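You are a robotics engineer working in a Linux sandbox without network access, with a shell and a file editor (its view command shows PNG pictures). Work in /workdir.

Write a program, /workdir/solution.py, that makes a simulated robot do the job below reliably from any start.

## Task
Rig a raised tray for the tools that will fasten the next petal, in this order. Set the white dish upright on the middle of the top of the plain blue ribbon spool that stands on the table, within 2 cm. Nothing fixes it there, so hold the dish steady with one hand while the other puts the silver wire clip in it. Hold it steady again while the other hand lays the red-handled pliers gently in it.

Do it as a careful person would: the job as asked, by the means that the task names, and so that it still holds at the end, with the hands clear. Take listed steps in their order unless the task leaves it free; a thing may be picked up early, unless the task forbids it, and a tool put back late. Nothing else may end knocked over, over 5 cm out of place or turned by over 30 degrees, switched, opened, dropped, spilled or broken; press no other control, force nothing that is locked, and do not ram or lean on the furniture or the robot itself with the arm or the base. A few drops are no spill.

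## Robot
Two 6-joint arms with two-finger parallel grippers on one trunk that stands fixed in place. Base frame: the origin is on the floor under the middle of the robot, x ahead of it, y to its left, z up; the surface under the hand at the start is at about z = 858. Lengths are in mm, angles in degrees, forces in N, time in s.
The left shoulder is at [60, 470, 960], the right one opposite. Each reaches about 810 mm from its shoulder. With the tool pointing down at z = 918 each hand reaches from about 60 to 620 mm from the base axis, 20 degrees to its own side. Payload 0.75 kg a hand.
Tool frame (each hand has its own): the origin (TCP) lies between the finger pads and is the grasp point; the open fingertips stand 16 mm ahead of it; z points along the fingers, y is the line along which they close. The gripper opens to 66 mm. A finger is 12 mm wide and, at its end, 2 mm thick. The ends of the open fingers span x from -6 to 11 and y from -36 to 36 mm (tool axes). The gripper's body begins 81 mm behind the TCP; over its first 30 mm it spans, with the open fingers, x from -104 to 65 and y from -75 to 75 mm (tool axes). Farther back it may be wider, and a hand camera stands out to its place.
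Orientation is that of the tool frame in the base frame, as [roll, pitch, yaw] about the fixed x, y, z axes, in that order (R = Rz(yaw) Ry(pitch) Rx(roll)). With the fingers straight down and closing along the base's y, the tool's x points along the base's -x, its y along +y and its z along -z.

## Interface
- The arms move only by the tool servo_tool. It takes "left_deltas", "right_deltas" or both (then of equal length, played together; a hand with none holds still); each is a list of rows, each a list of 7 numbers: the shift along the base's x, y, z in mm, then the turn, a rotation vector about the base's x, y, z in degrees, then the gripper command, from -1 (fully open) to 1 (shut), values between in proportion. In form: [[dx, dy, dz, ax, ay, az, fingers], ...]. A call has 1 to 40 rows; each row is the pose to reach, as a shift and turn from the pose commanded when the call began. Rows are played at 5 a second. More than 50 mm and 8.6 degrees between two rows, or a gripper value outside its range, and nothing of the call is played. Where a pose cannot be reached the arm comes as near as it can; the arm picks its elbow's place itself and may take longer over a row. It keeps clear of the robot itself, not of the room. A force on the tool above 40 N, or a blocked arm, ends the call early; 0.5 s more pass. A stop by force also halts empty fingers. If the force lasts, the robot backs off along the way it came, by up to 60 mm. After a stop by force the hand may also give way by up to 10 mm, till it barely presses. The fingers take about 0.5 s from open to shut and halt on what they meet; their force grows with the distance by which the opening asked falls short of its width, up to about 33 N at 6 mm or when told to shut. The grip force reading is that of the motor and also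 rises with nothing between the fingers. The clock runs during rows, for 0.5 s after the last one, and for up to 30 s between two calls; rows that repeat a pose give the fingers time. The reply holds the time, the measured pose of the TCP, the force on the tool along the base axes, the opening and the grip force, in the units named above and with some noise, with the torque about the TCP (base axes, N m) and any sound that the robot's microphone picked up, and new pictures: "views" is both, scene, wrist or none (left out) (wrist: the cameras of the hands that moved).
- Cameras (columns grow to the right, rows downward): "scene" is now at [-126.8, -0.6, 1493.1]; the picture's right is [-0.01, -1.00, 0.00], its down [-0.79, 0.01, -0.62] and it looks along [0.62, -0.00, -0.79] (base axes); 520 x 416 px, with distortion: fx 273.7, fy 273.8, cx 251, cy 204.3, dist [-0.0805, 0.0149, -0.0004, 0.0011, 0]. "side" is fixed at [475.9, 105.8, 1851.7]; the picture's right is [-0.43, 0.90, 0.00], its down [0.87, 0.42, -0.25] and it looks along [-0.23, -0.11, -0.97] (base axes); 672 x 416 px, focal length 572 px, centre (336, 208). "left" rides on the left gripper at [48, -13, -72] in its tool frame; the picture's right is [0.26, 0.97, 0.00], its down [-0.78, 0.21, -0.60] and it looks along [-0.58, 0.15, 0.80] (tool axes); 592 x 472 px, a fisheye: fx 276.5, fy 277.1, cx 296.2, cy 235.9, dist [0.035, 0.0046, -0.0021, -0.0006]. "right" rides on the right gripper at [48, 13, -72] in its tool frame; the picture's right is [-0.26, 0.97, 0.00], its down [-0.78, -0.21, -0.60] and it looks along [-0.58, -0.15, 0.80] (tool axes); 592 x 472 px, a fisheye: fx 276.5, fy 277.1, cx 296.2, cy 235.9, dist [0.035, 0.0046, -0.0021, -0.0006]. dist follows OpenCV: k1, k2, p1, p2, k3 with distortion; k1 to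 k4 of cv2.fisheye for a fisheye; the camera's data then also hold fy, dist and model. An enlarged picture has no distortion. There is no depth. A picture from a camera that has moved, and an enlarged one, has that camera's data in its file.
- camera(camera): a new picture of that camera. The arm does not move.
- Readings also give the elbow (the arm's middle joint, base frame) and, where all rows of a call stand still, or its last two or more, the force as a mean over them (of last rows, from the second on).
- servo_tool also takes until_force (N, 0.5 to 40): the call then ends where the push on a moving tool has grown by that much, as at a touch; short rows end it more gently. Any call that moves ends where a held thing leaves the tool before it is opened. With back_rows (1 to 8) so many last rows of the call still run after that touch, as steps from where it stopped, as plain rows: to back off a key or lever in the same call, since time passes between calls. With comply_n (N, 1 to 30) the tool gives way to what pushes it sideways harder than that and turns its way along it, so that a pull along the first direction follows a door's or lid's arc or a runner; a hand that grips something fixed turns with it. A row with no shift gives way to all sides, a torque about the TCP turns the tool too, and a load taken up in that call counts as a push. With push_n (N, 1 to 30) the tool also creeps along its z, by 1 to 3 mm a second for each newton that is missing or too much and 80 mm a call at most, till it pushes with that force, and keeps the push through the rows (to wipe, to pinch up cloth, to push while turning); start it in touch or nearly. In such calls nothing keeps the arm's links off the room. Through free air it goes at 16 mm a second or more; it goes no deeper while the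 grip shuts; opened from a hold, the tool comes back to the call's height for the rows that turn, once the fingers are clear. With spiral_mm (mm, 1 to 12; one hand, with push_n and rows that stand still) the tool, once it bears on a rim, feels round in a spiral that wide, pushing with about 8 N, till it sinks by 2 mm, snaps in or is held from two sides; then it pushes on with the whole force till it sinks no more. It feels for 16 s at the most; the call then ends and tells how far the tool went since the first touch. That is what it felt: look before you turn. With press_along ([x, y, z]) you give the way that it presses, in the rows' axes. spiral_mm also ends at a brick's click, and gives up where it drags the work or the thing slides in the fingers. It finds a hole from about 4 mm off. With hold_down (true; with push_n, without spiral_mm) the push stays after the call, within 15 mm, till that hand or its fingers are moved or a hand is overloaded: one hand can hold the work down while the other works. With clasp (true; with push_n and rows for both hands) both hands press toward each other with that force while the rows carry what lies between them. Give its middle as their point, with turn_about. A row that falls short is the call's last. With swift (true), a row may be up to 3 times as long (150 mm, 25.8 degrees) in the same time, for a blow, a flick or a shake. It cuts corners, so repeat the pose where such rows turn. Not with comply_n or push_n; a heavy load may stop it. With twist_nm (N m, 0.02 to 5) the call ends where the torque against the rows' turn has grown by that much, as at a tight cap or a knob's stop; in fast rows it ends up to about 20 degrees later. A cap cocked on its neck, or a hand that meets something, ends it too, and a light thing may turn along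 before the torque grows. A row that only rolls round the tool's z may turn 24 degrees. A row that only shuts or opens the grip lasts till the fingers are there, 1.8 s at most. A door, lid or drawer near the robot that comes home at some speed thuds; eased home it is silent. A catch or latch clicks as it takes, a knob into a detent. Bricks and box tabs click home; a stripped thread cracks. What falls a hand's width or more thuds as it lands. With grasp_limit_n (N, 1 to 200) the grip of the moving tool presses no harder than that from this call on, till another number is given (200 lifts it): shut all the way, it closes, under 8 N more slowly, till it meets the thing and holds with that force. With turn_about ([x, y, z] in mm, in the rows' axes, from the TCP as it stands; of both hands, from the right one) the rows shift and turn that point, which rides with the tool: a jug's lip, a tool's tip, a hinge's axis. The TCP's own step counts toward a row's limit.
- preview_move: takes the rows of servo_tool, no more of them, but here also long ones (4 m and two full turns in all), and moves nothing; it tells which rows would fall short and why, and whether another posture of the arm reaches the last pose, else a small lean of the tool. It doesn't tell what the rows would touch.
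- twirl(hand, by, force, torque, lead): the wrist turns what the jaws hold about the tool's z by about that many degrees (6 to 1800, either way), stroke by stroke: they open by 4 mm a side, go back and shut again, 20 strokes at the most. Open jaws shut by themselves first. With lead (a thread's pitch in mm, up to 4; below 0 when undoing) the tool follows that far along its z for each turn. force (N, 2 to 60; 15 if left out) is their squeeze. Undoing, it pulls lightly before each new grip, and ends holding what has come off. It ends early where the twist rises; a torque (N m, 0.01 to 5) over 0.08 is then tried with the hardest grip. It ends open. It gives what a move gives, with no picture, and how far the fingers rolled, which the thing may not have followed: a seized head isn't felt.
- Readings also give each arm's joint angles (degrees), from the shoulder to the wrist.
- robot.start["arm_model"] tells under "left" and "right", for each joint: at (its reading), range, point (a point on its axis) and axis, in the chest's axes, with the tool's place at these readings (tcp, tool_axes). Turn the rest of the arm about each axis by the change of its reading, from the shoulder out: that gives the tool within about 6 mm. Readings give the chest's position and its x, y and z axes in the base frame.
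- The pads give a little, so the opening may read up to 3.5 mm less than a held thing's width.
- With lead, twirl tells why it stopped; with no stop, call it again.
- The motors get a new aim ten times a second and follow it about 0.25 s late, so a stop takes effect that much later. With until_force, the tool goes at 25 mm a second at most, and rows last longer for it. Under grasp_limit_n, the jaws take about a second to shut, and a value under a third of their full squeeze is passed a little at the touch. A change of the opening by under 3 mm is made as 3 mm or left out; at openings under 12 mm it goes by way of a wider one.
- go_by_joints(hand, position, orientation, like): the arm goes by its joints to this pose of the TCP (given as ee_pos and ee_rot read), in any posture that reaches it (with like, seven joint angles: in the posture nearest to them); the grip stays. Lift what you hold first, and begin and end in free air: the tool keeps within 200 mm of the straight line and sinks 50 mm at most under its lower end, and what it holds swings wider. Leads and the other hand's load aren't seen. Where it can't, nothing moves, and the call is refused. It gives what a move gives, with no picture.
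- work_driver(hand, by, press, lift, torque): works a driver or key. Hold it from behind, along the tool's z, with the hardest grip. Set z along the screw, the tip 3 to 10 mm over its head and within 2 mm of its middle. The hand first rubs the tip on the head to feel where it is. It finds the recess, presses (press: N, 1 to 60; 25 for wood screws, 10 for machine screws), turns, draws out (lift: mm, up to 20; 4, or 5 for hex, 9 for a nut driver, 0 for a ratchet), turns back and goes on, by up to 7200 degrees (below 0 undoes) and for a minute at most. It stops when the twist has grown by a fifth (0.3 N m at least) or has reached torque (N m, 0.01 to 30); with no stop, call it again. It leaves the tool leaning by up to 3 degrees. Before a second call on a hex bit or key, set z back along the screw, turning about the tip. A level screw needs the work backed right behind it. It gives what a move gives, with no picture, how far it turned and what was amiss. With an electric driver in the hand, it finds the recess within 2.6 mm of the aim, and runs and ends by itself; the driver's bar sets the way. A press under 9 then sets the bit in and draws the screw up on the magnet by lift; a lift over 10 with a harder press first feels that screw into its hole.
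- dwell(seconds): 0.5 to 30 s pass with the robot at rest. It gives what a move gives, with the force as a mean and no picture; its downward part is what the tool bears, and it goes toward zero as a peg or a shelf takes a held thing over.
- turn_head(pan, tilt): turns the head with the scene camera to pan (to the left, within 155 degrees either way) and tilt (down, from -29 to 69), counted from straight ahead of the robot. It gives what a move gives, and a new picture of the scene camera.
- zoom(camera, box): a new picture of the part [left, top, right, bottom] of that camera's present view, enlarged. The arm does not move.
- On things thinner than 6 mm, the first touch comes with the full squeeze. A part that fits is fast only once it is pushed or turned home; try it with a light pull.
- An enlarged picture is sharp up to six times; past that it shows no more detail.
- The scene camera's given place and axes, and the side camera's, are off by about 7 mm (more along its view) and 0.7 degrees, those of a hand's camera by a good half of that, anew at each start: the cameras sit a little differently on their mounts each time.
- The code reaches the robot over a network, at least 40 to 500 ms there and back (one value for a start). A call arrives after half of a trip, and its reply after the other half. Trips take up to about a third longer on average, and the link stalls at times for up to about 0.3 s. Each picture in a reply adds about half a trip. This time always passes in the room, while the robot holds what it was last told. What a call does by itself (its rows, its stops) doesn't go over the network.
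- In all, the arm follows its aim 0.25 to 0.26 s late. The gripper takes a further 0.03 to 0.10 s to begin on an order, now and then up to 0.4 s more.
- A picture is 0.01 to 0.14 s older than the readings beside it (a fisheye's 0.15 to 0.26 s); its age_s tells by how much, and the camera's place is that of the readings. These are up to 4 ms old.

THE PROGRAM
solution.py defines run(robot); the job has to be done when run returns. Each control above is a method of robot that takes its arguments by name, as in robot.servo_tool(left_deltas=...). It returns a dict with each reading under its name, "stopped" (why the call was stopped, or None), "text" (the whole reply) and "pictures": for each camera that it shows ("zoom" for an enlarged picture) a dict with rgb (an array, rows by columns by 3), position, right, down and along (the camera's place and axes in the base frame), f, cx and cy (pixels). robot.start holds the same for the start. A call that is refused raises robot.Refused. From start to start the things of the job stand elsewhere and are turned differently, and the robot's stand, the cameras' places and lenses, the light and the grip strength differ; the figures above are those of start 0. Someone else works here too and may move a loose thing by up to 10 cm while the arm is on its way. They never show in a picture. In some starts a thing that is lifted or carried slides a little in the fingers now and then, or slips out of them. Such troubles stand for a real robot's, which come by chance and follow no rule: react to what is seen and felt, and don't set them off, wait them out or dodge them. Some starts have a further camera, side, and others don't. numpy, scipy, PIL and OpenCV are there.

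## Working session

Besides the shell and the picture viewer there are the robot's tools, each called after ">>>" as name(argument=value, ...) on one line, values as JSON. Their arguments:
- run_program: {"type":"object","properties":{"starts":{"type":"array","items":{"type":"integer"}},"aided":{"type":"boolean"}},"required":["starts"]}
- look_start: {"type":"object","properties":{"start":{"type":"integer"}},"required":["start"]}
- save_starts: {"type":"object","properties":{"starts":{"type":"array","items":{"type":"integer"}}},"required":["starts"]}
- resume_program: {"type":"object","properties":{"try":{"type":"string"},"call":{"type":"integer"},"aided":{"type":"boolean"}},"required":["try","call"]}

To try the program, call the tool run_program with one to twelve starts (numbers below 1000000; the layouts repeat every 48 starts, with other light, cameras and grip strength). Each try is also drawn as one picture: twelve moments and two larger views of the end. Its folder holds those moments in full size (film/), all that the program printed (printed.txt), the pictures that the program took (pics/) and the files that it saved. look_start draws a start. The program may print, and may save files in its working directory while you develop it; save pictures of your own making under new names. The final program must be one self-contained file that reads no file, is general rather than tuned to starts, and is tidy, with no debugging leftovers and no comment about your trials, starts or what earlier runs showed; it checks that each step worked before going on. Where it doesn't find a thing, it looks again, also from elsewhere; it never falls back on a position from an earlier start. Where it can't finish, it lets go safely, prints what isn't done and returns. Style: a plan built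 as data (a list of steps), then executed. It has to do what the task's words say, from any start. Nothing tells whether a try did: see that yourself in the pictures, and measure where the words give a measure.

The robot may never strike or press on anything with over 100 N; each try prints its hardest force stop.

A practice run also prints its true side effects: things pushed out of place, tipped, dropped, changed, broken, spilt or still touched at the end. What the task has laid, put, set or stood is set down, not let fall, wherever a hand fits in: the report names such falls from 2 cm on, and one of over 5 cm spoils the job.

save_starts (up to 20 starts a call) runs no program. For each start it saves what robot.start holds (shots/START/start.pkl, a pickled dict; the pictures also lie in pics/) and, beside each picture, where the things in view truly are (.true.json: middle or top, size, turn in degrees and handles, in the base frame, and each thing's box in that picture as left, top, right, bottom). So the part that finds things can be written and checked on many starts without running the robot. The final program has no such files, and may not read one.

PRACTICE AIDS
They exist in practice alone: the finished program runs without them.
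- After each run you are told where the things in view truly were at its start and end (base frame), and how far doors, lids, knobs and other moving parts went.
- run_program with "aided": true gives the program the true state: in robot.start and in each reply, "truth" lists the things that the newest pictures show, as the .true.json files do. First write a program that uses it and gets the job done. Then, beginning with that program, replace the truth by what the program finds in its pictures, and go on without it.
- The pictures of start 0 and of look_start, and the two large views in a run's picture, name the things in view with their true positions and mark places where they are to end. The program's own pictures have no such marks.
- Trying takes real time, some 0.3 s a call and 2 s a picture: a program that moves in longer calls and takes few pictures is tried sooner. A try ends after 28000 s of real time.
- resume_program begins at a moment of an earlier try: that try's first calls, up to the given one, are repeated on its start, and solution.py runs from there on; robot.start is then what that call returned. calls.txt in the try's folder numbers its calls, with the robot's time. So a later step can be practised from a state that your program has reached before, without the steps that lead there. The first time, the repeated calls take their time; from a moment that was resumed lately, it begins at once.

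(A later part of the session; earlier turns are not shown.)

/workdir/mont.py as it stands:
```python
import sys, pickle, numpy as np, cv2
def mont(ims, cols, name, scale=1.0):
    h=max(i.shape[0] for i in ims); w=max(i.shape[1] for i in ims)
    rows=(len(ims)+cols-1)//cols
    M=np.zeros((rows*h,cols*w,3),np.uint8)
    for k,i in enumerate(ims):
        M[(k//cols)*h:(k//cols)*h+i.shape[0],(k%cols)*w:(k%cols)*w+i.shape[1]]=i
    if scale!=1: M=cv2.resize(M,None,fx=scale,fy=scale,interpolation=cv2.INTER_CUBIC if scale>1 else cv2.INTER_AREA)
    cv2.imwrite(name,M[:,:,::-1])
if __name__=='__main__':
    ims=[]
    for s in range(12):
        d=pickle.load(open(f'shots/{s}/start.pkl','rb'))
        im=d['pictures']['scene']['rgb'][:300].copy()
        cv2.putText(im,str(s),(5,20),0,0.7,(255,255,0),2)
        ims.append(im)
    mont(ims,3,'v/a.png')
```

```bash
cd /workdir && cat src/40_tools.py src/50_arm.py
```

```text
# ----------------------------------------------------------------------------
# Finding the clip and the pliers: origin at the hinge, x toward the jaws
# ----------------------------------------------------------------------------
CLIP_HALF_LENGTH, CLIP_HALF_HEIGHT = 31.0, 5.5
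PLIERS_HALF_HEIGHT, PLIERS_NOSE, PLIERS_NECK = 6.5, 36.0, -21.0
HANDLE_LINE = np.array([(-10, 15.5), (-10, 9), (-19, 10.3), (-29, 13.5), (-39, 19.5), (-49, 26.5),
                        (-58, 29.5), (-68, 30.3), (-78, 31)], float)
HANDLE_RADIUS = 5.3


def handle_cover(x, y, softness):
    """How far points of the pliers' plane are covered by a red handle, from 0 to 1."""
    points = np.stack([x, np.abs(y)], -1)[..., None, :] - HANDLE_LINE[:-1]
    runs = np.diff(HANDLE_LINE, axis=0)
    share = np.clip(np.sum(points * runs, -1) / np.sum(runs * runs, -1), 0.0, 1.0)
    distance = np.linalg.norm(points - share[..., None] * runs, axis=-1).min(-1)
    return 0.5 + 0.5 * np.tanh((HANDLE_RADIUS - distance) / softness)


def best_match(plane, reach, yaws, score_at):
    """Pose and score of the best match; `score_at(x, y)` scores the map for a template on that turned grid."""
    steps = np.arange(-int(reach / plane.cell), int(reach / plane.cell) + 1) * plane.cell
    x, y = np.meshgrid(steps, steps, indexing="ij")
    best, best_score = None, -np.inf
    for yaw in yaws:
        c, s, _ = heading(yaw)
        score = np.where(plane.seen, score_at(c * x + s * y, c * y - s * x), -np.inf)
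        ij = next(plane.peaks(score, 1, 0.0))
        if score[ij] > best_score:
            best, best_score = Pose(plane.points[ij], plane.frame.R @ turn(UP * yaw)), score[ij]
    return best, best_score


def mean_under(image, mask):
    mask = mask.astype(np.float32)
    return cv2.filter2D(image, -1, mask / mask.sum(), borderType=cv2.BORDER_CONSTANT)


def fit_pliers(view, pose, slack, squeeze=0.0, squeeze_slack=0.0):
    """Move the pliers till their handles cover the picture's red. Returns pose, squeeze (degrees) and match."""
    x, y = (grid.ravel() for grid in np.meshgrid(np.arange(-92.0, 4.0, 2.0), np.arange(-45.0, 46.0, 2.0)))
    near = handle_cover(x, y, 4.0) > 0.015
    x, y = x[near], y[near]
    slack = np.r_[slack, squeeze_slack]
    red = redness(view.rgb)
    pixel = view.pixel_size(pose.apply([-40.0, 0.0, 0.0]))
    change = np.zeros(7)

    def pixels(values):
        c, s, _ = heading(np.sign(y) * (squeeze + values[6] * slack[6]) / 2).T
        points = np.c_[c * x - s * y, s * x + c * y, 0 * x]
        return view.project(pose.nudged((values * slack)[:6]).apply(points))[None]

    for softness in (5.0, 2.5, 1.3):
        image = cv2.GaussianBlur(red, (0, 0), max(0.8 * softness / pixel, 0.5))
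        cover = handle_cover(x, y, softness)
        seen = view.read(pixels(change))[1][0]

        def residuals(values):
            at = pixels(values)[0, :, ::-1].T
            return np.r_[(map_coordinates(image, at, order=1, mode="nearest") - cover) * seen, 0.3 * values]

        change = least_squares(residuals, change, max_nfev=25).x
    found = view.read(pixels(change), image)[0][0] * seen
    match = np.sum(found * cover) / np.sqrt(np.sum(found ** 2) * np.sum(cover ** 2) + 1e-9)
    return pose.nudged((change * slack)[:6]), squeeze + change[6] * slack[6], float(match)


def find_pliers(views, frame, half, slack):
    """The pliers lying on the plane of `frame`, or None."""
    plane = Map(views, frame.shifted(frame.R[:, 2] * PLIERS_HALF_HEIGHT), half, 2.5)
    red = redness(plane.rgb) * plane.seen

    def score_at(x, y):
        inside = handle_cover(x, y, 2.0)
        return mean_under(red, inside) - mean_under(red, np.maximum(handle_cover(x, y, 12.0) - inside - 0.05, 0.0))

    guess, score = best_match(plane, 100.0, np.arange(0.0, 360.0, 8.0), score_at)
    if score < 0.2:
        return None
    pose, _, match = fit_pliers(most_central(views, guess.apply([-30.0, 0.0, 0.0])), guess, slack)
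    return pose if match > 0.78 else None


def wire_map(plane):
    """How much each cell stands out from its surroundings as thin colourless wire does, from 0 to 1."""
    size = int(11.0 / plane.cell) | 1
    ground = cv2.medianBlur(np.clip(plane.rgb, 0, 255).astype(np.uint8), size).astype(np.float32)
    difference = np.abs(plane.rgb - ground).mean(-1) / (ground.mean(-1) + 25.0)
    coloured = cv2.dilate(np.maximum(redness(plane.rgb), blueness(plane.rgb)), np.ones((size, size), np.uint8))
    return np.clip(difference / 0.25 - 0.15, 0.0, 1.0) * plane.seen * (coloured < 0.6)


def find_clip(views, frame, half, cell, leave_out=lambda points: False):
    """The clip lying on the plane of `frame` (which end is which is left open), or None."""
    plane = Map(views, frame.shifted(frame.R[:, 2] * CLIP_HALF_HEIGHT), half, cell)
    wire = wire_map(plane)
    plane.seen &= ~np.asarray(leave_out(plane.points))

    def score_at(x, y):
        x, y, length = x / CLIP_HALF_LENGTH, np.abs(y), np.abs(x) / CLIP_HALF_LENGTH
        parts = [mean_under(wire, (np.abs(x - middle) < 0.33) & (y < 8.0)) for middle in (-0.62, 0.0, 0.62)]
        beside = mean_under(wire, (length < 1.0) & (y > 12.0) & (y < 20.0))
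        beyond = mean_under(wire, (length > 1.2) & (length < 1.7) & (y < 8.0))
        return 0.5 * (np.min(parts, 0) + np.mean(parts, 0)) - beside - beyond

    pose, score = best_match(plane, 56.0, np.arange(0.0, 180.0, 7.5), score_at)
    TRACE.append(("clip", round(float(score), 3)))
    if score < 0.06:
        return None
    for _ in range(3):
        x, y, _ = np.moveaxis(pose.inverse().apply(plane.points), -1, 0)
        weight = (wire * (np.abs(x) < CLIP_HALF_LENGTH + 5.0) * (np.abs(y) < 12.0)).ravel()
        points = np.c_[x.ravel(), y.ravel()]
        spread = np.cov(points.T, aweights=weight)
        swing = 0.5 * np.degrees(np.arctan2(2 * spread[0, 1], spread[0, 0] - spread[1, 1]))
        pose = pose @ upright(np.r_[np.average(points, 0, weight), 0.0], swing)
    return pose


# ----------------------------------------------------------------------------
# The arms
# ----------------------------------------------------------------------------
NO_BALLS = np.zeros((0, 4))
FINGER_BALLS = np.array([  # x, y beyond the half opening, z, radius
    (2, 2, 11, 5), (2, 5, 1, 8), (2, 8, -12, 11), (-6, 13, -28, 11), (10, 13, -28, 11),
    (-12, 16, -48, 13), (16, 16, -48, 13), (-8, 17, -66, 13), (9, 17, -66, 13)], float)
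BODY_BALLS = np.array(
    [(0, y, -90, 23) for y in (-60, -40, -20, 0, 20, 40, 60)]
    + [(-15, 0, -115, 32), (-55, 0, -125, 22), (0, 0, -152, 35), (0, 0, -192, 40)], float)
BLOCK_BALLS = np.array([(-90, -14, -120, 28), (-90, 14, -120, 28)], float)
FOREARM_RADIUS = 36.0
DRIVEN_JOINTS = [0, 1, 3, 4, 5, 6]
FRICTION_LAG = np.array([0.14, 1.0, 0.42, 0.18, 0.2, 0.16])  # degrees by which a moving joint trails its command


def place_balls(pose, balls):
    return np.c_[pose.apply(balls[:, :3]), balls[:, 3]]


def gap_between(a, b):
    if not len(a) or not len(b):
        return np.inf
    return float((cdist(a[:, :3], b[:, :3]) - a[:, 3:] - b[:, 3]).min())


def gap_to_pillar(balls, middle, radius, top):
    out = np.hypot(balls[:, 0] - middle[0], balls[:, 1] - middle[1]) - radius
    over = balls[:, 2] - top
    distance = np.hypot(np.maximum(out, 0), np.maximum(over, 0)) + np.minimum(np.maximum(out, over), 0)
    return float((distance - balls[:, 3]).min())


class Arm:
    """One arm: its reach, its shape, and moves given as true poses of the tool."""

    def __init__(self, link, name):
        self.link, self.name = link, name
        model = link.robot.start["arm_model"][name]
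        shoulder, elbow, wrist = (np.array(model["point"][i], float) for i in (1, 3, 5))
        self.shoulder = shoulder + link.readings["chest position"]
        self.side = np.sign(self.shoulder[1])
        self.upper_arm = np.linalg.norm(elbow - shoulder)
        self.forearm = np.linalg.norm(wrist - elbow)
        self.wrist = np.array(model["tool_axes"]) @ (wrist - model["tcp"])
        chest = np.array(link.readings["chest position"], float)
        self.joint_zero, self.joint_axes, points = (
            np.array(model[key], float)[DRIVEN_JOINTS] for key in ("at", "axis", "point"))
        self.joint_points = points + chest
        self.tool_zero = Pose(chest + model["tcp"], Rotation.from_matrix(np.transpose(model["tool_axes"])).as_matrix())
        self.true_shift, self.true_turn = np.zeros(3), np.eye(3)
        self.lag = np.zeros(6)
        self.grip = -1.0
        self.load = NO_BALLS

    def reading(self, key):
        return self.link.readings[f"{self.name}_{key}"]

    @property
    def read_pose(self):
        axes = Rotation.from_euler("xyz", self.reading("ee_rot"), degrees=True).as_matrix()
        return Pose(np.array(self.reading("ee_pos"), float), axes)

    @property
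    def pose(self):
        read = self.read_pose
        return Pose(read.p + self.true_shift, self.true_turn @ read.R)

    @property
    def opening(self):
        return float(self.reading("grip_width"))

    def as_read(self, pose):
        return Pose(pose.p - self.true_shift, self.true_turn.T @ pose.R)

    def correct(self, seen, true):
        """Learn from a landmark that the hand's camera saw at `seen` and that is at `true`."""
        level = turn(turn_between(seen.R[:, 2], true.R[:, 2]))
        pose = self.pose
        self.true_shift = self.true_shift + true.p + level @ (pose.p - seen.p) - pose.p
        self.true_turn = level @ self.true_turn

    def elbow(self, wrist):
        span = wrist - self.shoulder
        length = np.linalg.norm(span)
        along = (self.upper_arm ** 2 - self.forearm ** 2 + length ** 2) / (2 * length)
        rise = unit(UP - span * span[2] / length ** 2)
        return self.shoulder + span / length * along + rise * np.sqrt(max(self.upper_arm ** 2 - along ** 2, 0.0))

    def balls(self, pose=None, opening=None):
        """Balls that cover fingers (first), gripper and forearm."""
        pose = self.pose if pose is None else pose
        finger = FINGER_BALLS + [0, (self.opening if opening is None else opening) / 2, 0, 0]
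        camera = np.array([(55, -13 * self.side, -84, 14), (32, -13 * self.side, -88, 9)])
        hand = place_balls(pose, np.vstack([finger, finger * [1, -1, 1, 1], camera, BODY_BALLS, BLOCK_BALLS]))
        wrist = pose.apply(self.wrist)
        forearm = np.linspace(wrist, self.elbow(wrist), 8)[1:]
        return np.vstack([hand, np.c_[forearm, np.full(len(forearm), FOREARM_RADIUS)]])

    def ease(self, pose):
        """How far a pose is from the limits of the arm, in mm or the like; below zero it is beyond them."""
        pose = self.as_read(pose)
        wrist = pose.apply(self.wrist)
        span = wrist - self.shoulder
        elbow = self.elbow(wrist)
        along = unit(wrist - elbow)
        hinge = np.cross(along, pose.R[:, 2])
        pitch = np.degrees(np.arctan2(np.linalg.norm(hinge), along @ pose.R[:, 2]))
        roll = np.degrees(np.arctan2(hinge @ pose.R[:, 0], hinge @ pose.R[:, 1]))
        forearm = np.c_[np.linspace(wrist, elbow, 12)[1:5], np.full(4, FOREARM_RADIUS)]
        return min(self.upper_arm + self.forearm - 3.0 - np.linalg.norm(span), np.hypot(*span[:2]) - 130.0,
                   2.0 * (122.0 - pitch), 2.0 * (pitch - 20.0), 2.0 * (163.0 - abs(roll)),
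                   2.0 * gap_between(place_balls(pose, BLOCK_BALLS), forearm))

    def unfold(self, pose):
        """A pose as wrist position, lean and yaw: numbers that can be blended without passing a joint's stop."""
        wrist = pose.apply(self.wrist)
        lean = turn_between(-UP, pose.R[:, 2])
        ahead = azimuth(wrist - self.shoulder)
        return np.r_[wrist, lean, ahead + wrap(azimuth(turn(-lean) @ -pose.R[:, 0]) - ahead)]

    def fold(self, numbers):
        axes = turn(numbers[3:6]) @ tool_axes(numbers[6])
        return Pose(numbers[:3] - axes @ self.wrist, axes)

    def path(self, start, goal, stride):
        """Poses from start to goal, at most about `stride` mm apart, closer at both ends."""
        a, b = self.unfold(start), self.unfold(goal)
        change = b - a
        length = max(np.linalg.norm(change[:3]) + 3.5 * np.linalg.norm(change[3:6]), 5.0 * abs(change[6]))
        shares = 0.5 - 0.5 * np.cos(np.linspace(0.0, np.pi, int(1.6 * length / stride) + 3)[1:])
        return [self.fold(a + change * share) for share in shares]

    def forward(self, joints):
        """The tool's pose as it would be read at these joint angles, and its Jacobian per degree."""
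        chain = Pose(np.zeros(3), np.eye(3))
        axes, points = [], []
        for axis, point, swing in zip(self.joint_axes, self.joint_points,
                                      turn(self.joint_axes * (joints - self.joint_zero)[:, None])):
            axes.append(chain.R @ axis)
            points.append(chain.apply(point))
            chain = chain @ Pose(point - swing @ point, swing)
        tool = chain @ self.tool_zero
        return tool, np.c_[np.radians(np.cross(axes, tool.p - points)), axes].T

    def joints_at(self, pose, joints):
        """Joint angles near `joints` at which the tool is read at `pose`."""
        for _ in range(3):
            tool, jacobian = self.forward(joints)
            joints = joints + np.linalg.solve(jacobian.T @ jacobian + 1e-4 * np.eye(6), jacobian.T @ tool.way_to(pose))
        return joints

    @property
    def joints(self):
        return self.joints_at(self.read_pose, np.array(self.reading("joint angles"), float)[DRIVEN_JOINTS])

    def play(self, aims, **options):
        """Command these joint angles, row by row, and keep track of how far the joints trail."""
        origin = self.forward(self.joints + self.lag)[0]
        rows = [[float(v) for v in origin.way_to(self.forward(aim)[0])] + [self.grip] for aim in aims]
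        stopped = self.link.call("servo_tool", **{f"{self.name}_deltas": rows}, **options)["stopped"]
        self.lag = np.zeros(6) if stopped else aims[-1] - self.joints
        if stopped:
            raise Trouble(f"the {self.name} arm was stopped ({stopped})")

    def move(self, goal, stride=25.0):
        """Go to a pose through free air, leading each joint by what its friction holds back."""
        joints = self.joints
        lag = np.clip(self.lag, -FRICTION_LAG, FRICTION_LAG)
        turning_point, travel, aims = joints, np.zeros(6), []
        for pose in self.path(self.pose, goal, stride):
            joints = self.joints_at(self.as_read(pose), joints)
            step = np.where(np.abs(joints - turning_point) > 0.08, joints - turning_point, 0.0)
            travel = np.where(step * travel < 0, step, travel + step)
            turning_point = turning_point + step
            lag = np.where(step != 0, np.sign(step) * FRICTION_LAG, lag)
            aims.append(joints + lag)
        for first in range(0, len(aims), 39):
            part = aims[first:first + 39]
            self.play(part + part[-1:])
        self.lag = np.where(np.abs(travel) > 0.8, lag, np.clip(self.lag, -FRICTION_LAG, FRICTION_LAG))

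    def settle(self, goal, within=1.2, tries=3):
        """Work off what is left of the way to a pose."""
        for _ in range(tries):
            error = self.pose.way_to(goal)
            if max(np.linalg.norm(error[:3]), np.linalg.norm(error[3:])) < within:
                break
            self.move(goal, 8.0)

    def feel(self, direction, limit, step=1.5):
        """Creep along a direction till the tool is held back. Returns whether that happened within `limit` mm."""
        start, joints = self.pose, self.joints
        lag = np.clip(self.lag, -FRICTION_LAG, FRICTION_LAG)
        ahead = self.joints_at(self.as_read(start.shifted(direction * 10.0)), joints) - joints
        lag = np.where(np.abs(ahead) > 0.15, np.sign(ahead) * FRICTION_LAG, lag)
        shortfalls = [0.0]
        for way in np.arange(step, limit + 4.0, step):
            aim = self.joints_at(self.as_read(start.shifted(direction * way)), joints) + lag
            self.play([aim, aim])
            gone = (self.pose.p - start.p) @ direction
            shortfalls.append(way - gone)
            TRACE.append((round(way - gone, 1), self.reading("ft_force")[2]))
            if way > 2 * step and shortfalls[-1] - max(shortfalls[-4:][0], 0.0) > 2.6 and shortfalls[-1] > shortfalls[-2] + 0.5:
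                return True
            if gone > limit:
                break
        return False

    def set_opening(self, width, seconds=0.8, **options):
        self.grip = float(np.clip(1.0 - 2.0 * width / FULL_OPENING, -1.0, 1.0))
        self.play([self.joints + self.lag] * int(5 * seconds), **options)

    def view(self, picture):
        view = View(picture, self.pose @ self.read_pose.inverse())
        view.hide(self.balls()[:2 * len(FINGER_BALLS)] + [0, 0, 0, 2.5])
        if view.model == "fisheye":
            rows, columns = np.indices(view.free.shape)
            view.free[np.hypot(columns - view.centre[0], rows - view.centre[1]) > 1.1 * view.focal[0]] = 0
        return view

    def look(self):
        return self.view(self.link.call("camera", camera=self.name)["pictures"][self.name])


class Link:
    """The robot and its newest readings."""

    def __init__(self, robot):
        self.robot = robot
        self.readings = dict(robot.start)

    def call(self, control, **arguments):
        try:
            reply = getattr(self.robot, control)(**arguments)
        except self.robot.Refused as refusal:
            raise Trouble(f"{control} was refused ({refusal})") from None
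        self.readings.update(reply)
        return reply
```

```bash
cd /workdir && cat src/60_plan.py src/dev_common.py dev.py t5.py exp4.py
```

```text
# ----------------------------------------------------------------------------
# Choosing poses by reach and room
# ----------------------------------------------------------------------------
WALL_LEAN, WALL_GRIP_RADIUS, WALL_GRIP_DEPTH, DISH_OPENING = 26.0, 53.5, 3.0, 28.0
DISH_BALLS = np.vstack([np.c_[heading(np.arange(0.0, 360.0, 15.0)) * r + UP * z, np.full(24, size)]
                        for r, z, size in ((53.0, 31.0, 2.5), (46.0, 17.0, 3.0), (30.0, 3.0, 3.0))])

Tool = namedtuple("Tool", "name half_height grip_at opening width balls rest side_leans rolls")
CLIP = Tool(
    name="clip", half_height=CLIP_HALF_HEIGHT, grip_at=0.0, opening=32.0, width=(3.0, 18.0),
    balls=np.array([(x, 0, 0, 6) for x in (-26, -13, 0, 13, 26)], float),
    rest=upright(UP * (DISH_FLOOR + CLIP_HALF_HEIGHT)), side_leans=(0, -10, 10, -20, 20), rolls=(0, -12, 12, -24, 24))
PLIERS = Tool(
    name="pliers", half_height=PLIERS_HALF_HEIGHT, grip_at=PLIERS_NECK, opening=62.0, width=(20.0, 50.0),
    balls=np.array([(x, side * y, 0, r) for side in (-1, 1) for x, y, r in (
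        (33, 8, 3), (16, 6, 5), (-10, 14, 7), (-28, 14, 7), (-42, 23, 8), (-54, 30, 8), (-66, 31, 7), (-78, 31, 6))],
        float),
    rest=Pose(np.array([4.0, 0.0, 22.5]), turn([0.0, 17.5, 0.0])), side_leans=(0,), rolls=(0,))

Choice = namedtuple("Choice", "merit pick lay hold")


def comfort(margin, enough):
    """Merit of a margin: zero when there is enough of it, falling ever faster below that."""
    return -10.0 * (np.maximum(enough - np.asarray(margin), 0.0) / enough) ** 2


def dish_grip(toward, flip=False, lean=WALL_LEAN):
    """The tool's pose in the dish's frame for pinching the wall at an azimuth."""
    axes = tool_axes(toward + (-90.0 if flip else 90.0), lean, toward)
    return Pose(heading(toward) * WALL_GRIP_RADIUS + UP * DISH_HEIGHT, axes).backed(-WALL_GRIP_DEPTH)


def tool_grip(tool, flip, lean, side_lean):
    """The gripper's pose in a lying tool's frame, with the fingertips down at its underside."""
    axes = turn([side_lean, lean, 0.0]) @ tool_axes(180.0 * flip)
    tips = np.array([(x, y, FINGERTIP) for x in (-2.0, 6.0) for y in (-6.0, 6.0)]) @ axes.T
    height = 1.0 - tool.half_height - tips[:, 2].min()
    middle = axes @ [2.0, 0.0, 0.0]
    return Pose(np.array([tool.grip_at, 0.0, 0.0]) - middle + axes[:, 2] * (height + middle[2]) / axes[2, 2], axes)


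def raised(arm, pose, rise, load=NO_BALLS):
    """The pose `rise` mm higher, leant toward the shoulder as far as reach demands."""
    lowest = np.vstack([load[:, :3], [0.0, 0.0, FINGERTIP]])
    axis = heading(azimuth(arm.shoulder - pose.p) + 90.0)
    tried = []
    for lean in (0.0, 5.0, 10.0, 16.0, 24.0, 32.0):
        leant = Pose(pose.p, turn(axis * lean) @ pose.R)
        tried.append(leant.shifted(UP * (rise + pose.apply(lowest)[:, 2].min() - leant.apply(lowest)[:, 2].min())))
        if arm.ease(tried[-1]) > 4.0:
            return tried[-1]
    return max(tried, key=arm.ease)


def rest_pose(arm):
    return Pose(np.array([270.0, 430.0 * arm.side, TABLE + 230.0]), TOOL_DOWN)


def gap_to_stack(balls, spool):
    return gap_to_pillar(balls, spool.p, DISH_RADIUS, TABLE + SPOOL_HEIGHT + DISH_HEIGHT)


def pick_choices(arm, tool, lying, spool):
    """Ways to pick a tool off the table: (merit, the gripper's pose in the tool's frame)."""
    choices = []
    for flip, lean, side_lean in product((False, True), np.arange(-42.0, 43.0, 7.0), tool.side_leans):
        grip = tool_grip(tool, flip, lean, side_lean)
        pose = lying @ grip
        ease = min(arm.ease(pose), arm.ease(pose.shifted(UP * 35.0)))
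        if ease < 0.0:
            continue
        balls = np.vstack([arm.balls(pose.shifted(UP * rise), tool.opening) for rise in (0.0, 35.0)])
        body = arm.balls(pose, tool.opening)[2 * len(FINGER_BALLS):]
        gap = min(gap_to_stack(balls, spool), (body[:, 2] - body[:, 3]).min() - TABLE - 12.0)
        if gap > 0.0:
            merit = comfort(ease, 14.0) + comfort(gap, 18.0) - (lean / 30.0) ** 2 - (side_lean / 12.0) ** 2
            choices.append((merit - 0.4 * (flip and tool is PLIERS), grip))
    return sorted(choices, key=lambda choice: -choice[0])


def hold_choices(arm, dish):
    """Ways to hold the dish where it stands: (merit, pose, balls of the arm)."""
    choices = []
    for toward, flip in product(np.arange(0.0, 360.0, 12.0), (False, True)):
        pose = dish @ dish_grip(toward - azimuth(dish.R[:, 0]), flip)
        ease = min(arm.ease(pose), arm.ease(pose.backed(40.0)))
        if ease > -3.0:
            choices.append((comfort(ease + 3.0, 16.0) - 0.5 * flip, pose, arm.balls(pose, 4.0)))
    return choices


def lay_choice(arm, tool, grips, dish, holds):
    """The best of the ways to pick a tool (`grips`), lay it in the dish and hold the dish meanwhile."""
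    best = Choice(-np.inf, None, None, None)
    dish_balls = place_balls(dish, DISH_BALLS)
    for (pick_merit, grip), roll, yaw in product(grips, tool.rolls, np.arange(0.0, 360.0, 12.0)):
        merit = pick_merit - (roll / 15.0) ** 2
        if merit <= best.merit:
            continue
        lying = upright(dish.p, yaw) @ tool.rest @ Pose(np.zeros(3), turn([roll, 0.0, 0.0]))
        pose = lying @ grip
        ease = min(arm.ease(pose), arm.ease(pose.shifted(UP * 15.0)))
        if ease < 0.0:
            continue
        balls = arm.balls(pose, tool.width[1])
        merit += comfort(ease, 14.0) + comfort(gap_between(balls[3:9], dish_balls) + 2.0, 8.0)
        merit += comfort(gap_between(balls[12:], dish_balls) + 2.0, 8.0)
        load = place_balls(lying, tool.balls)
        for hold_merit, hold, hold_balls in holds:
            if merit + hold_merit > best.merit:
                total = merit + hold_merit + comfort(gap_between(balls, hold_balls), 26.0)
                total += comfort(gap_between(load, hold_balls), 14.0)
                if total > best.merit:
                    best = Choice(total, grip, lying, hold)
    return best


import pickle
np.set_printoptions(linewidth=200,suppress=True,precision=1)
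LOG=[]
_out=open('dev.txt','w')
def say(*a):
    print(*a,file=_out); _out.flush()
def truth(link,name):
    for t in link.readings.get('truth') or []:
        if t['name']==name: return t
NAMES=dict(dish='sprinkle dish',spool='spare plain ribbon spool',clip='wire clip',pliers='needle nose pliers',handle='pliers handle',jaw='wire clip jaw')
def tr(link,n):
    t=truth(link,NAMES[n])
    if t is None: return None
    return {k:t[k] for k in ('centre','yaw','tilt','foot_top_z','now') if k in t}
TRACE=[]
import pickle,json,glob,time,sys,os
TRACE=[]
for f in sorted(glob.glob('/workdir/src/[1-9]*.py')): exec(compile(open(f).read(),f,'exec'))
np.set_printoptions(linewidth=200,suppress=True,precision=1)
from mont import mont
def lastrun(): return sorted(glob.glob('/workdir/runs/*'))[-1]
def u8(x,g=1.0): return (255*(np.clip(x,0,255)/255.)**g).astype(np.uint8)
from dev import *
class FR:
    def __init__(s,d): s.start=d
def layout(s):
    d=pickle.load(open(f'shots/{s}/start.pkl','rb')); T={}
    for f in glob.glob(f'shots/{s}/pics/*.true.json'):
        for t in json.load(open(f))['things']: T[t['name']]=t
    L=Link(FR(d)); 
    sp=upright(T['spare plain ribbon spool']['centre'][:2]+[858]); di=upright(T['sprinkle dish']['centre'][:2]+[858])
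    cl=upright(T['wire clip']['centre'],T['wire clip']['yaw'])
    pl=upright(T['pliers handle']['pivot'],T['needle nose pliers']['yaw']+11)
    return Arm(L,'left'),Arm(L,'right'),sp,di,cl,pl
if __name__=='__main__':
  for s in range(48):
    left,right,sp,di,cl,pl=layout(s)
    dish=sp.shifted(UP*68); holds=hold_choices(right,dish); o=f'{s:2d}'
    t0=time.time()
    for tool,ly in ((CLIP,cl),(PLIERS,pl)):
        g=pick_choices(left,tool,ly,sp); c=lay_choice(left,tool,g,dish,holds)
        if c.pick is None: o+=f' | {tool.name} NONE {len(g)} {len(holds)}'; continue
        P=c.lay@c.pick; z=c.pick.R[:,2]; hb=right.balls(c.hold,4)
        o+=f' | {c.merit:5.1f} pk({np.degrees(np.arcsin(-z[0])):3.0f},{np.degrees(np.arcsin(-z[1])):3.0f},f{int(c.pick.R[0,0]>0)}) yaw{azimuth(c.lay.R[:,0]):4.0f} ln{180-P.tilt:3.0f} e{left.ease(P):3.0f} h{azimuth(c.hold.p-dish.p)%360:3.0f} e{right.ease(c.hold):3.0f} g{gap_between(left.balls(P,tool.width[1]),hb):3.0f},{gap_between(place_balls(c.lay,tool.balls),hb):3.0f}'
    print(o,'%.1fs'%(time.time()-t0))
def run(robot):
    L=Link(robot); left,right=Arm(L,'left'),Arm(L,'right')
    S=upright(tr(L,'spool')['centre'][:2]+[858])
    right.move(rest_pose(right))
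    a=left
    sv=View(L.call('turn_head',pan=0,tilt=50)['pictures']['scene'])
    def zoom(p,half=35):
        u=sv.project(p); return L.call('zoom',camera='scene',box=[int(u[0]-half),int(u[1]-half*.8),int(u[0]+half),int(u[1]+half*.8)])['pictures']['zoom']
    def st(): 
        t,h=tr(L,'pliers'),tr(L,'handle'); return t and (t['centre'],t['yaw'],t['tilt'],h['now'])
    phi=azimuth(a.shoulder-S.p)
    R=tool_axes(phi+180,30,phi)
    a.move(Pose(S.p+UP*68,R).backed(100))
    seen=find_spool([a.look()],S,60,[30,30,30,6,6,0]); a.correct(seen,S); say('corr',a.true_shift,turn_vector(a.true_turn))
    a.move(Pose(np.array([330,250,1020.]),TOOL_DOWN))
    P=upright(truth(L,'pliers handle')['pivot'],tr(L,'pliers')['yaw']+11)
    for flip,lean,force,x in ((False,0,200,-21),(False,0,10,-21),(True,-35,200,-21),(False,-42,200,-21),(False,35,200,-21),(False,0,200,-30)):
        tool=PLIERS._replace(grip_at=x)
        grip=tool_grip(tool,flip,lean,0)
        if min(a.ease(P@grip),a.ease((P@grip).shifted(UP*60)))<0: say('skip',flip,lean); continue
        a.set_opening(62)
        a.move(raised(a,a.pose,20)); 
        for rise in (70,28):
            a.move((P@grip).shifted(UP*rise),25 if rise>50 else 10)
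            v=a.look(); Q=find_pliers([v],upright([*P.p[:2],858]),110,[8,8,10,0,0,8])
            say(' look',rise,Q and (Q.p,azimuth(Q.R[:,0])))
            if Q: P=Q
        g=P@grip
        a.move(g.shifted(UP*9),6); TRACE.clear(); hit=a.feel(-UP,20); t0=a.pose
        say(flip,lean,force,x,'touch',hit,t0.p-g.p)
        a.move(t0.shifted(UP*0.7),5)
        a.set_opening(0,1.8,grasp_limit_n=force); a.look()
        say('  closed',a.opening,a.reading('gripper_force'),st())
        a.move(t0.shifted(UP*50),10); v=a.look(); LOG.append(v.rgb.astype(np.uint8))
        nom=a.pose@grip.inverse(); f,sq,m=fit_pliers(v,nom,[6,6,6,8,12,8],5,10)
        say('  lifted',a.opening,st(),'fit',nom.way_to(f),sq,m)
        LOG.append(zoom(a.pose.p)['rgb'])
        a.move(t0.shifted(UP*8),10); hit=a.feel(-UP,20); say('  down',hit,a.pose.p-t0.p)
        a.set_opening(62); a.move(t0.shifted(UP*60),10); a.look()
        say('  after',st())
    pickle.dump(LOG,open('log.pkl','wb'))
```

```bash
cd /workdir && cat runs/010_start22/dev.txt && cat runs/010_start22/calls.txt | cut -c1-150 | awk 'NR%12==0' | head -30 && ls runs/010_start22/pics | grep png | tr '\n' ' ' && cat mont.py
```

```text
corr [ 2.9 -1.8  0.5] [ 0.7 -0.7  0. ]
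 look 70 (array([390.5, 326.6, 865.9]), np.float64(109.19740369172897))
 look 28 (array([390.1, 325.8, 866.4]), np.float64(109.19134630265556))
False 0 200 -21 touch True [ 0.8  1.1 -2. ]
  closed 39.3 21.9 ([382.0, 303.0, 864.0], 106.0, 0, 17.0)
  lifted 39.3 ([386.0, 300.0, 915.0], 106.0, 1, 17.0) fit [ 0.1  0.1  2.4 -0.4 -0.3 -0.6] 15.804509036827172 0.9312806002652556
  down True [-0.7  1.1 -0.1]
  after ([379.0, 300.0, 864.0], 98.0, 0, -0.0)
 look 70 (array([390.8, 325.6, 866.6]), np.float64(109.57437002896836))
 look 28 (array([390. , 325.3, 866.6]), np.float64(109.80051606207826))
False 0 10 -21 touch True [ 1.  -0.3 -2.3]
  closed 40.3 8.6 ([383.0, 301.0, 864.0], 109.0, 0, 17.0)
  lifted 40.1 ([385.0, 300.0, 914.0], 108.0, 0, 17.0) fit [-0.9  0.2  2.6 -0.3 -1.5  0.4] 15.964699636515881 0.938645252397454
  down True [-0.5  0.4  0. ]
  after ([379.0, 298.0, 864.0], 101.0, 0, -0.0)
 look 70 (array([384.9, 324.7, 871.4]), np.float64(111.49414858707684))
 look 28 (array([383.9, 324. , 872.1]), np.float64(111.92899427962935))
True -35 200 -21 touch True [ 1.9 -1.3 11.6]
  closed 0.0 17.4 ([379.0, 298.0, 864.0], 101.0, 0, -0.0)
  lifted 0.0 ([379.0, 298.0, 864.0], 101.0, 0, -0.0) fit [ -2.3  -4.1 -14.4  13.3   2.9   2.5] 5.698055911181649 0.23707395891306005
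  down True [-2.1  0.6 -2.2]
  after ([379.0, 298.0, 864.0], 101.0, 0, -0.0)
skip False -42
 look 70 (array([390.1, 323.5, 871.2]), np.float64(111.59943199319997))
 look 28 (array([389.6, 322.5, 870.8]), np.float64(111.57983652769371))
False 35 200 -21 touch True [-0.2 -0.7 -6.2]
  closed 36.3 21.5 ([383.0, 294.0, 865.0], 106.0, 1, 17.0)
  lifted 36.3 ([386.0, 295.0, 915.0], 106.0, 1, 17.0) fit [ 1.5 -3.3  0.1 -3.7  3.5 -1.9] 15.395808558522614 0.9348859827869924
  down True [-0.7  0.1  1.1]
  after ([381.0, 292.0, 864.0], 99.0, 0, -0.0)
 look 70 (array([392.9, 316.9, 867.7]), np.float64(110.205529856407))
 look 28 (array([392.1, 316.2, 867.5]), np.float64(110.4771490111471))
False 0 200 -30 touch True [ 0.8 -0.3  7.9]
  closed 0.0 16.6 ([361.0, 293.0, 864.0], 86.0, 0, -0.0)
  lifted 0.0 ([361.0, 293.0, 864.0], 86.0, 0, -0.0) fit [  0.3   0.6 -20.8   0.   -7.   -3.6] -15.396433249595134 0.5397949269653499
  down True [-0.5  0.9  0.8]
  after ([391.0, 308.0, 864.0], 80.0, 0, -0.0)
12 33.4 s servo_tool
24 47.0 s camera
36 61.5 s servo_tool
48 80.1 s servo_tool
60 96.6 s servo_tool
72 110.8 s servo_tool
84 138.9 s servo_tool
96 154.5 s servo_tool
108 170.6 s servo_tool
120 197.3 s servo_tool
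132 211.2 s zoom
144 229.2 s servo_tool
156 248.7 s camera
168 263.0 s servo_tool
000_left.png 000_right.png 000_scene.png 000_side.png 003_scene.png 005_left.png 012_left.png 014_left.png 030_left.png 033_left.png 034_zoom.png 049_left.png 053_left.png 056_left.png 073_left.png 075_left.png 076_zoom.png 091_left.png 098_left.png 101_left.png 110_left.png 112_left.png 114_zoom.png 130_left.png 136_left.png 138_left.png 156_left.png 158_left.png 159_zoom.png 171_left.png 175_left.png 177_left.png 186_left.png 188_left.png 189_zoom.png 203_left.png import sys, pickle, numpy as np, cv2
def mont(ims, cols, name, scale=1.0):
    h=max(i.shape[0] for i in ims); w=max(i.shape[1] for i in ims)
    rows=(len(ims)+cols-1)//cols
    M=np.zeros((rows*h,cols*w,3),np.uint8)
    for k,i in enumerate(ims):
        M[(k//cols)*h:(k//cols)*h+i.shape[0],(k%cols)*w:(k%cols)*w+i.shape[1]]=i
    if scale!=1: M=cv2.resize(M,None,fx=scale,fy=scale,interpolation=cv2.INTER_CUBIC if scale>1 else cv2.INTER_AREA)
    cv2.imwrite(name,M[:,:,::-1])
if __name__=='__main__':
    ims=[]
    for s in range(12):
        d=pickle.load(open(f'shots/{s}/start.pkl','rb'))
        im=d['pictures']['scene']['rgb'][:300].copy()
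        cv2.putText(im,str(s),(5,20),0,0.7,(255,255,0),2)
        ims.append(im)
    mont(ims,3,'v/a.png')
```

View /workdir/start0/pics/000_scene.png

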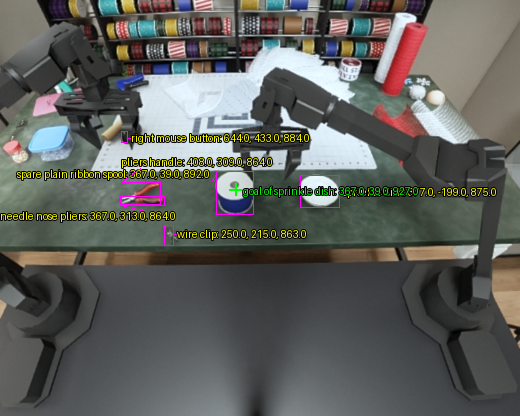

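```bash
cd /workdir && python3 -c "
from mont import *
ims=[cv2.imread(f'runs/010_start22/pics/{n}_left.png')[:,:,::-1] for n in ('014','030','101','110','177','186')]
mont(ims,2,'v/a.png')"
```

```text
(no output)
```

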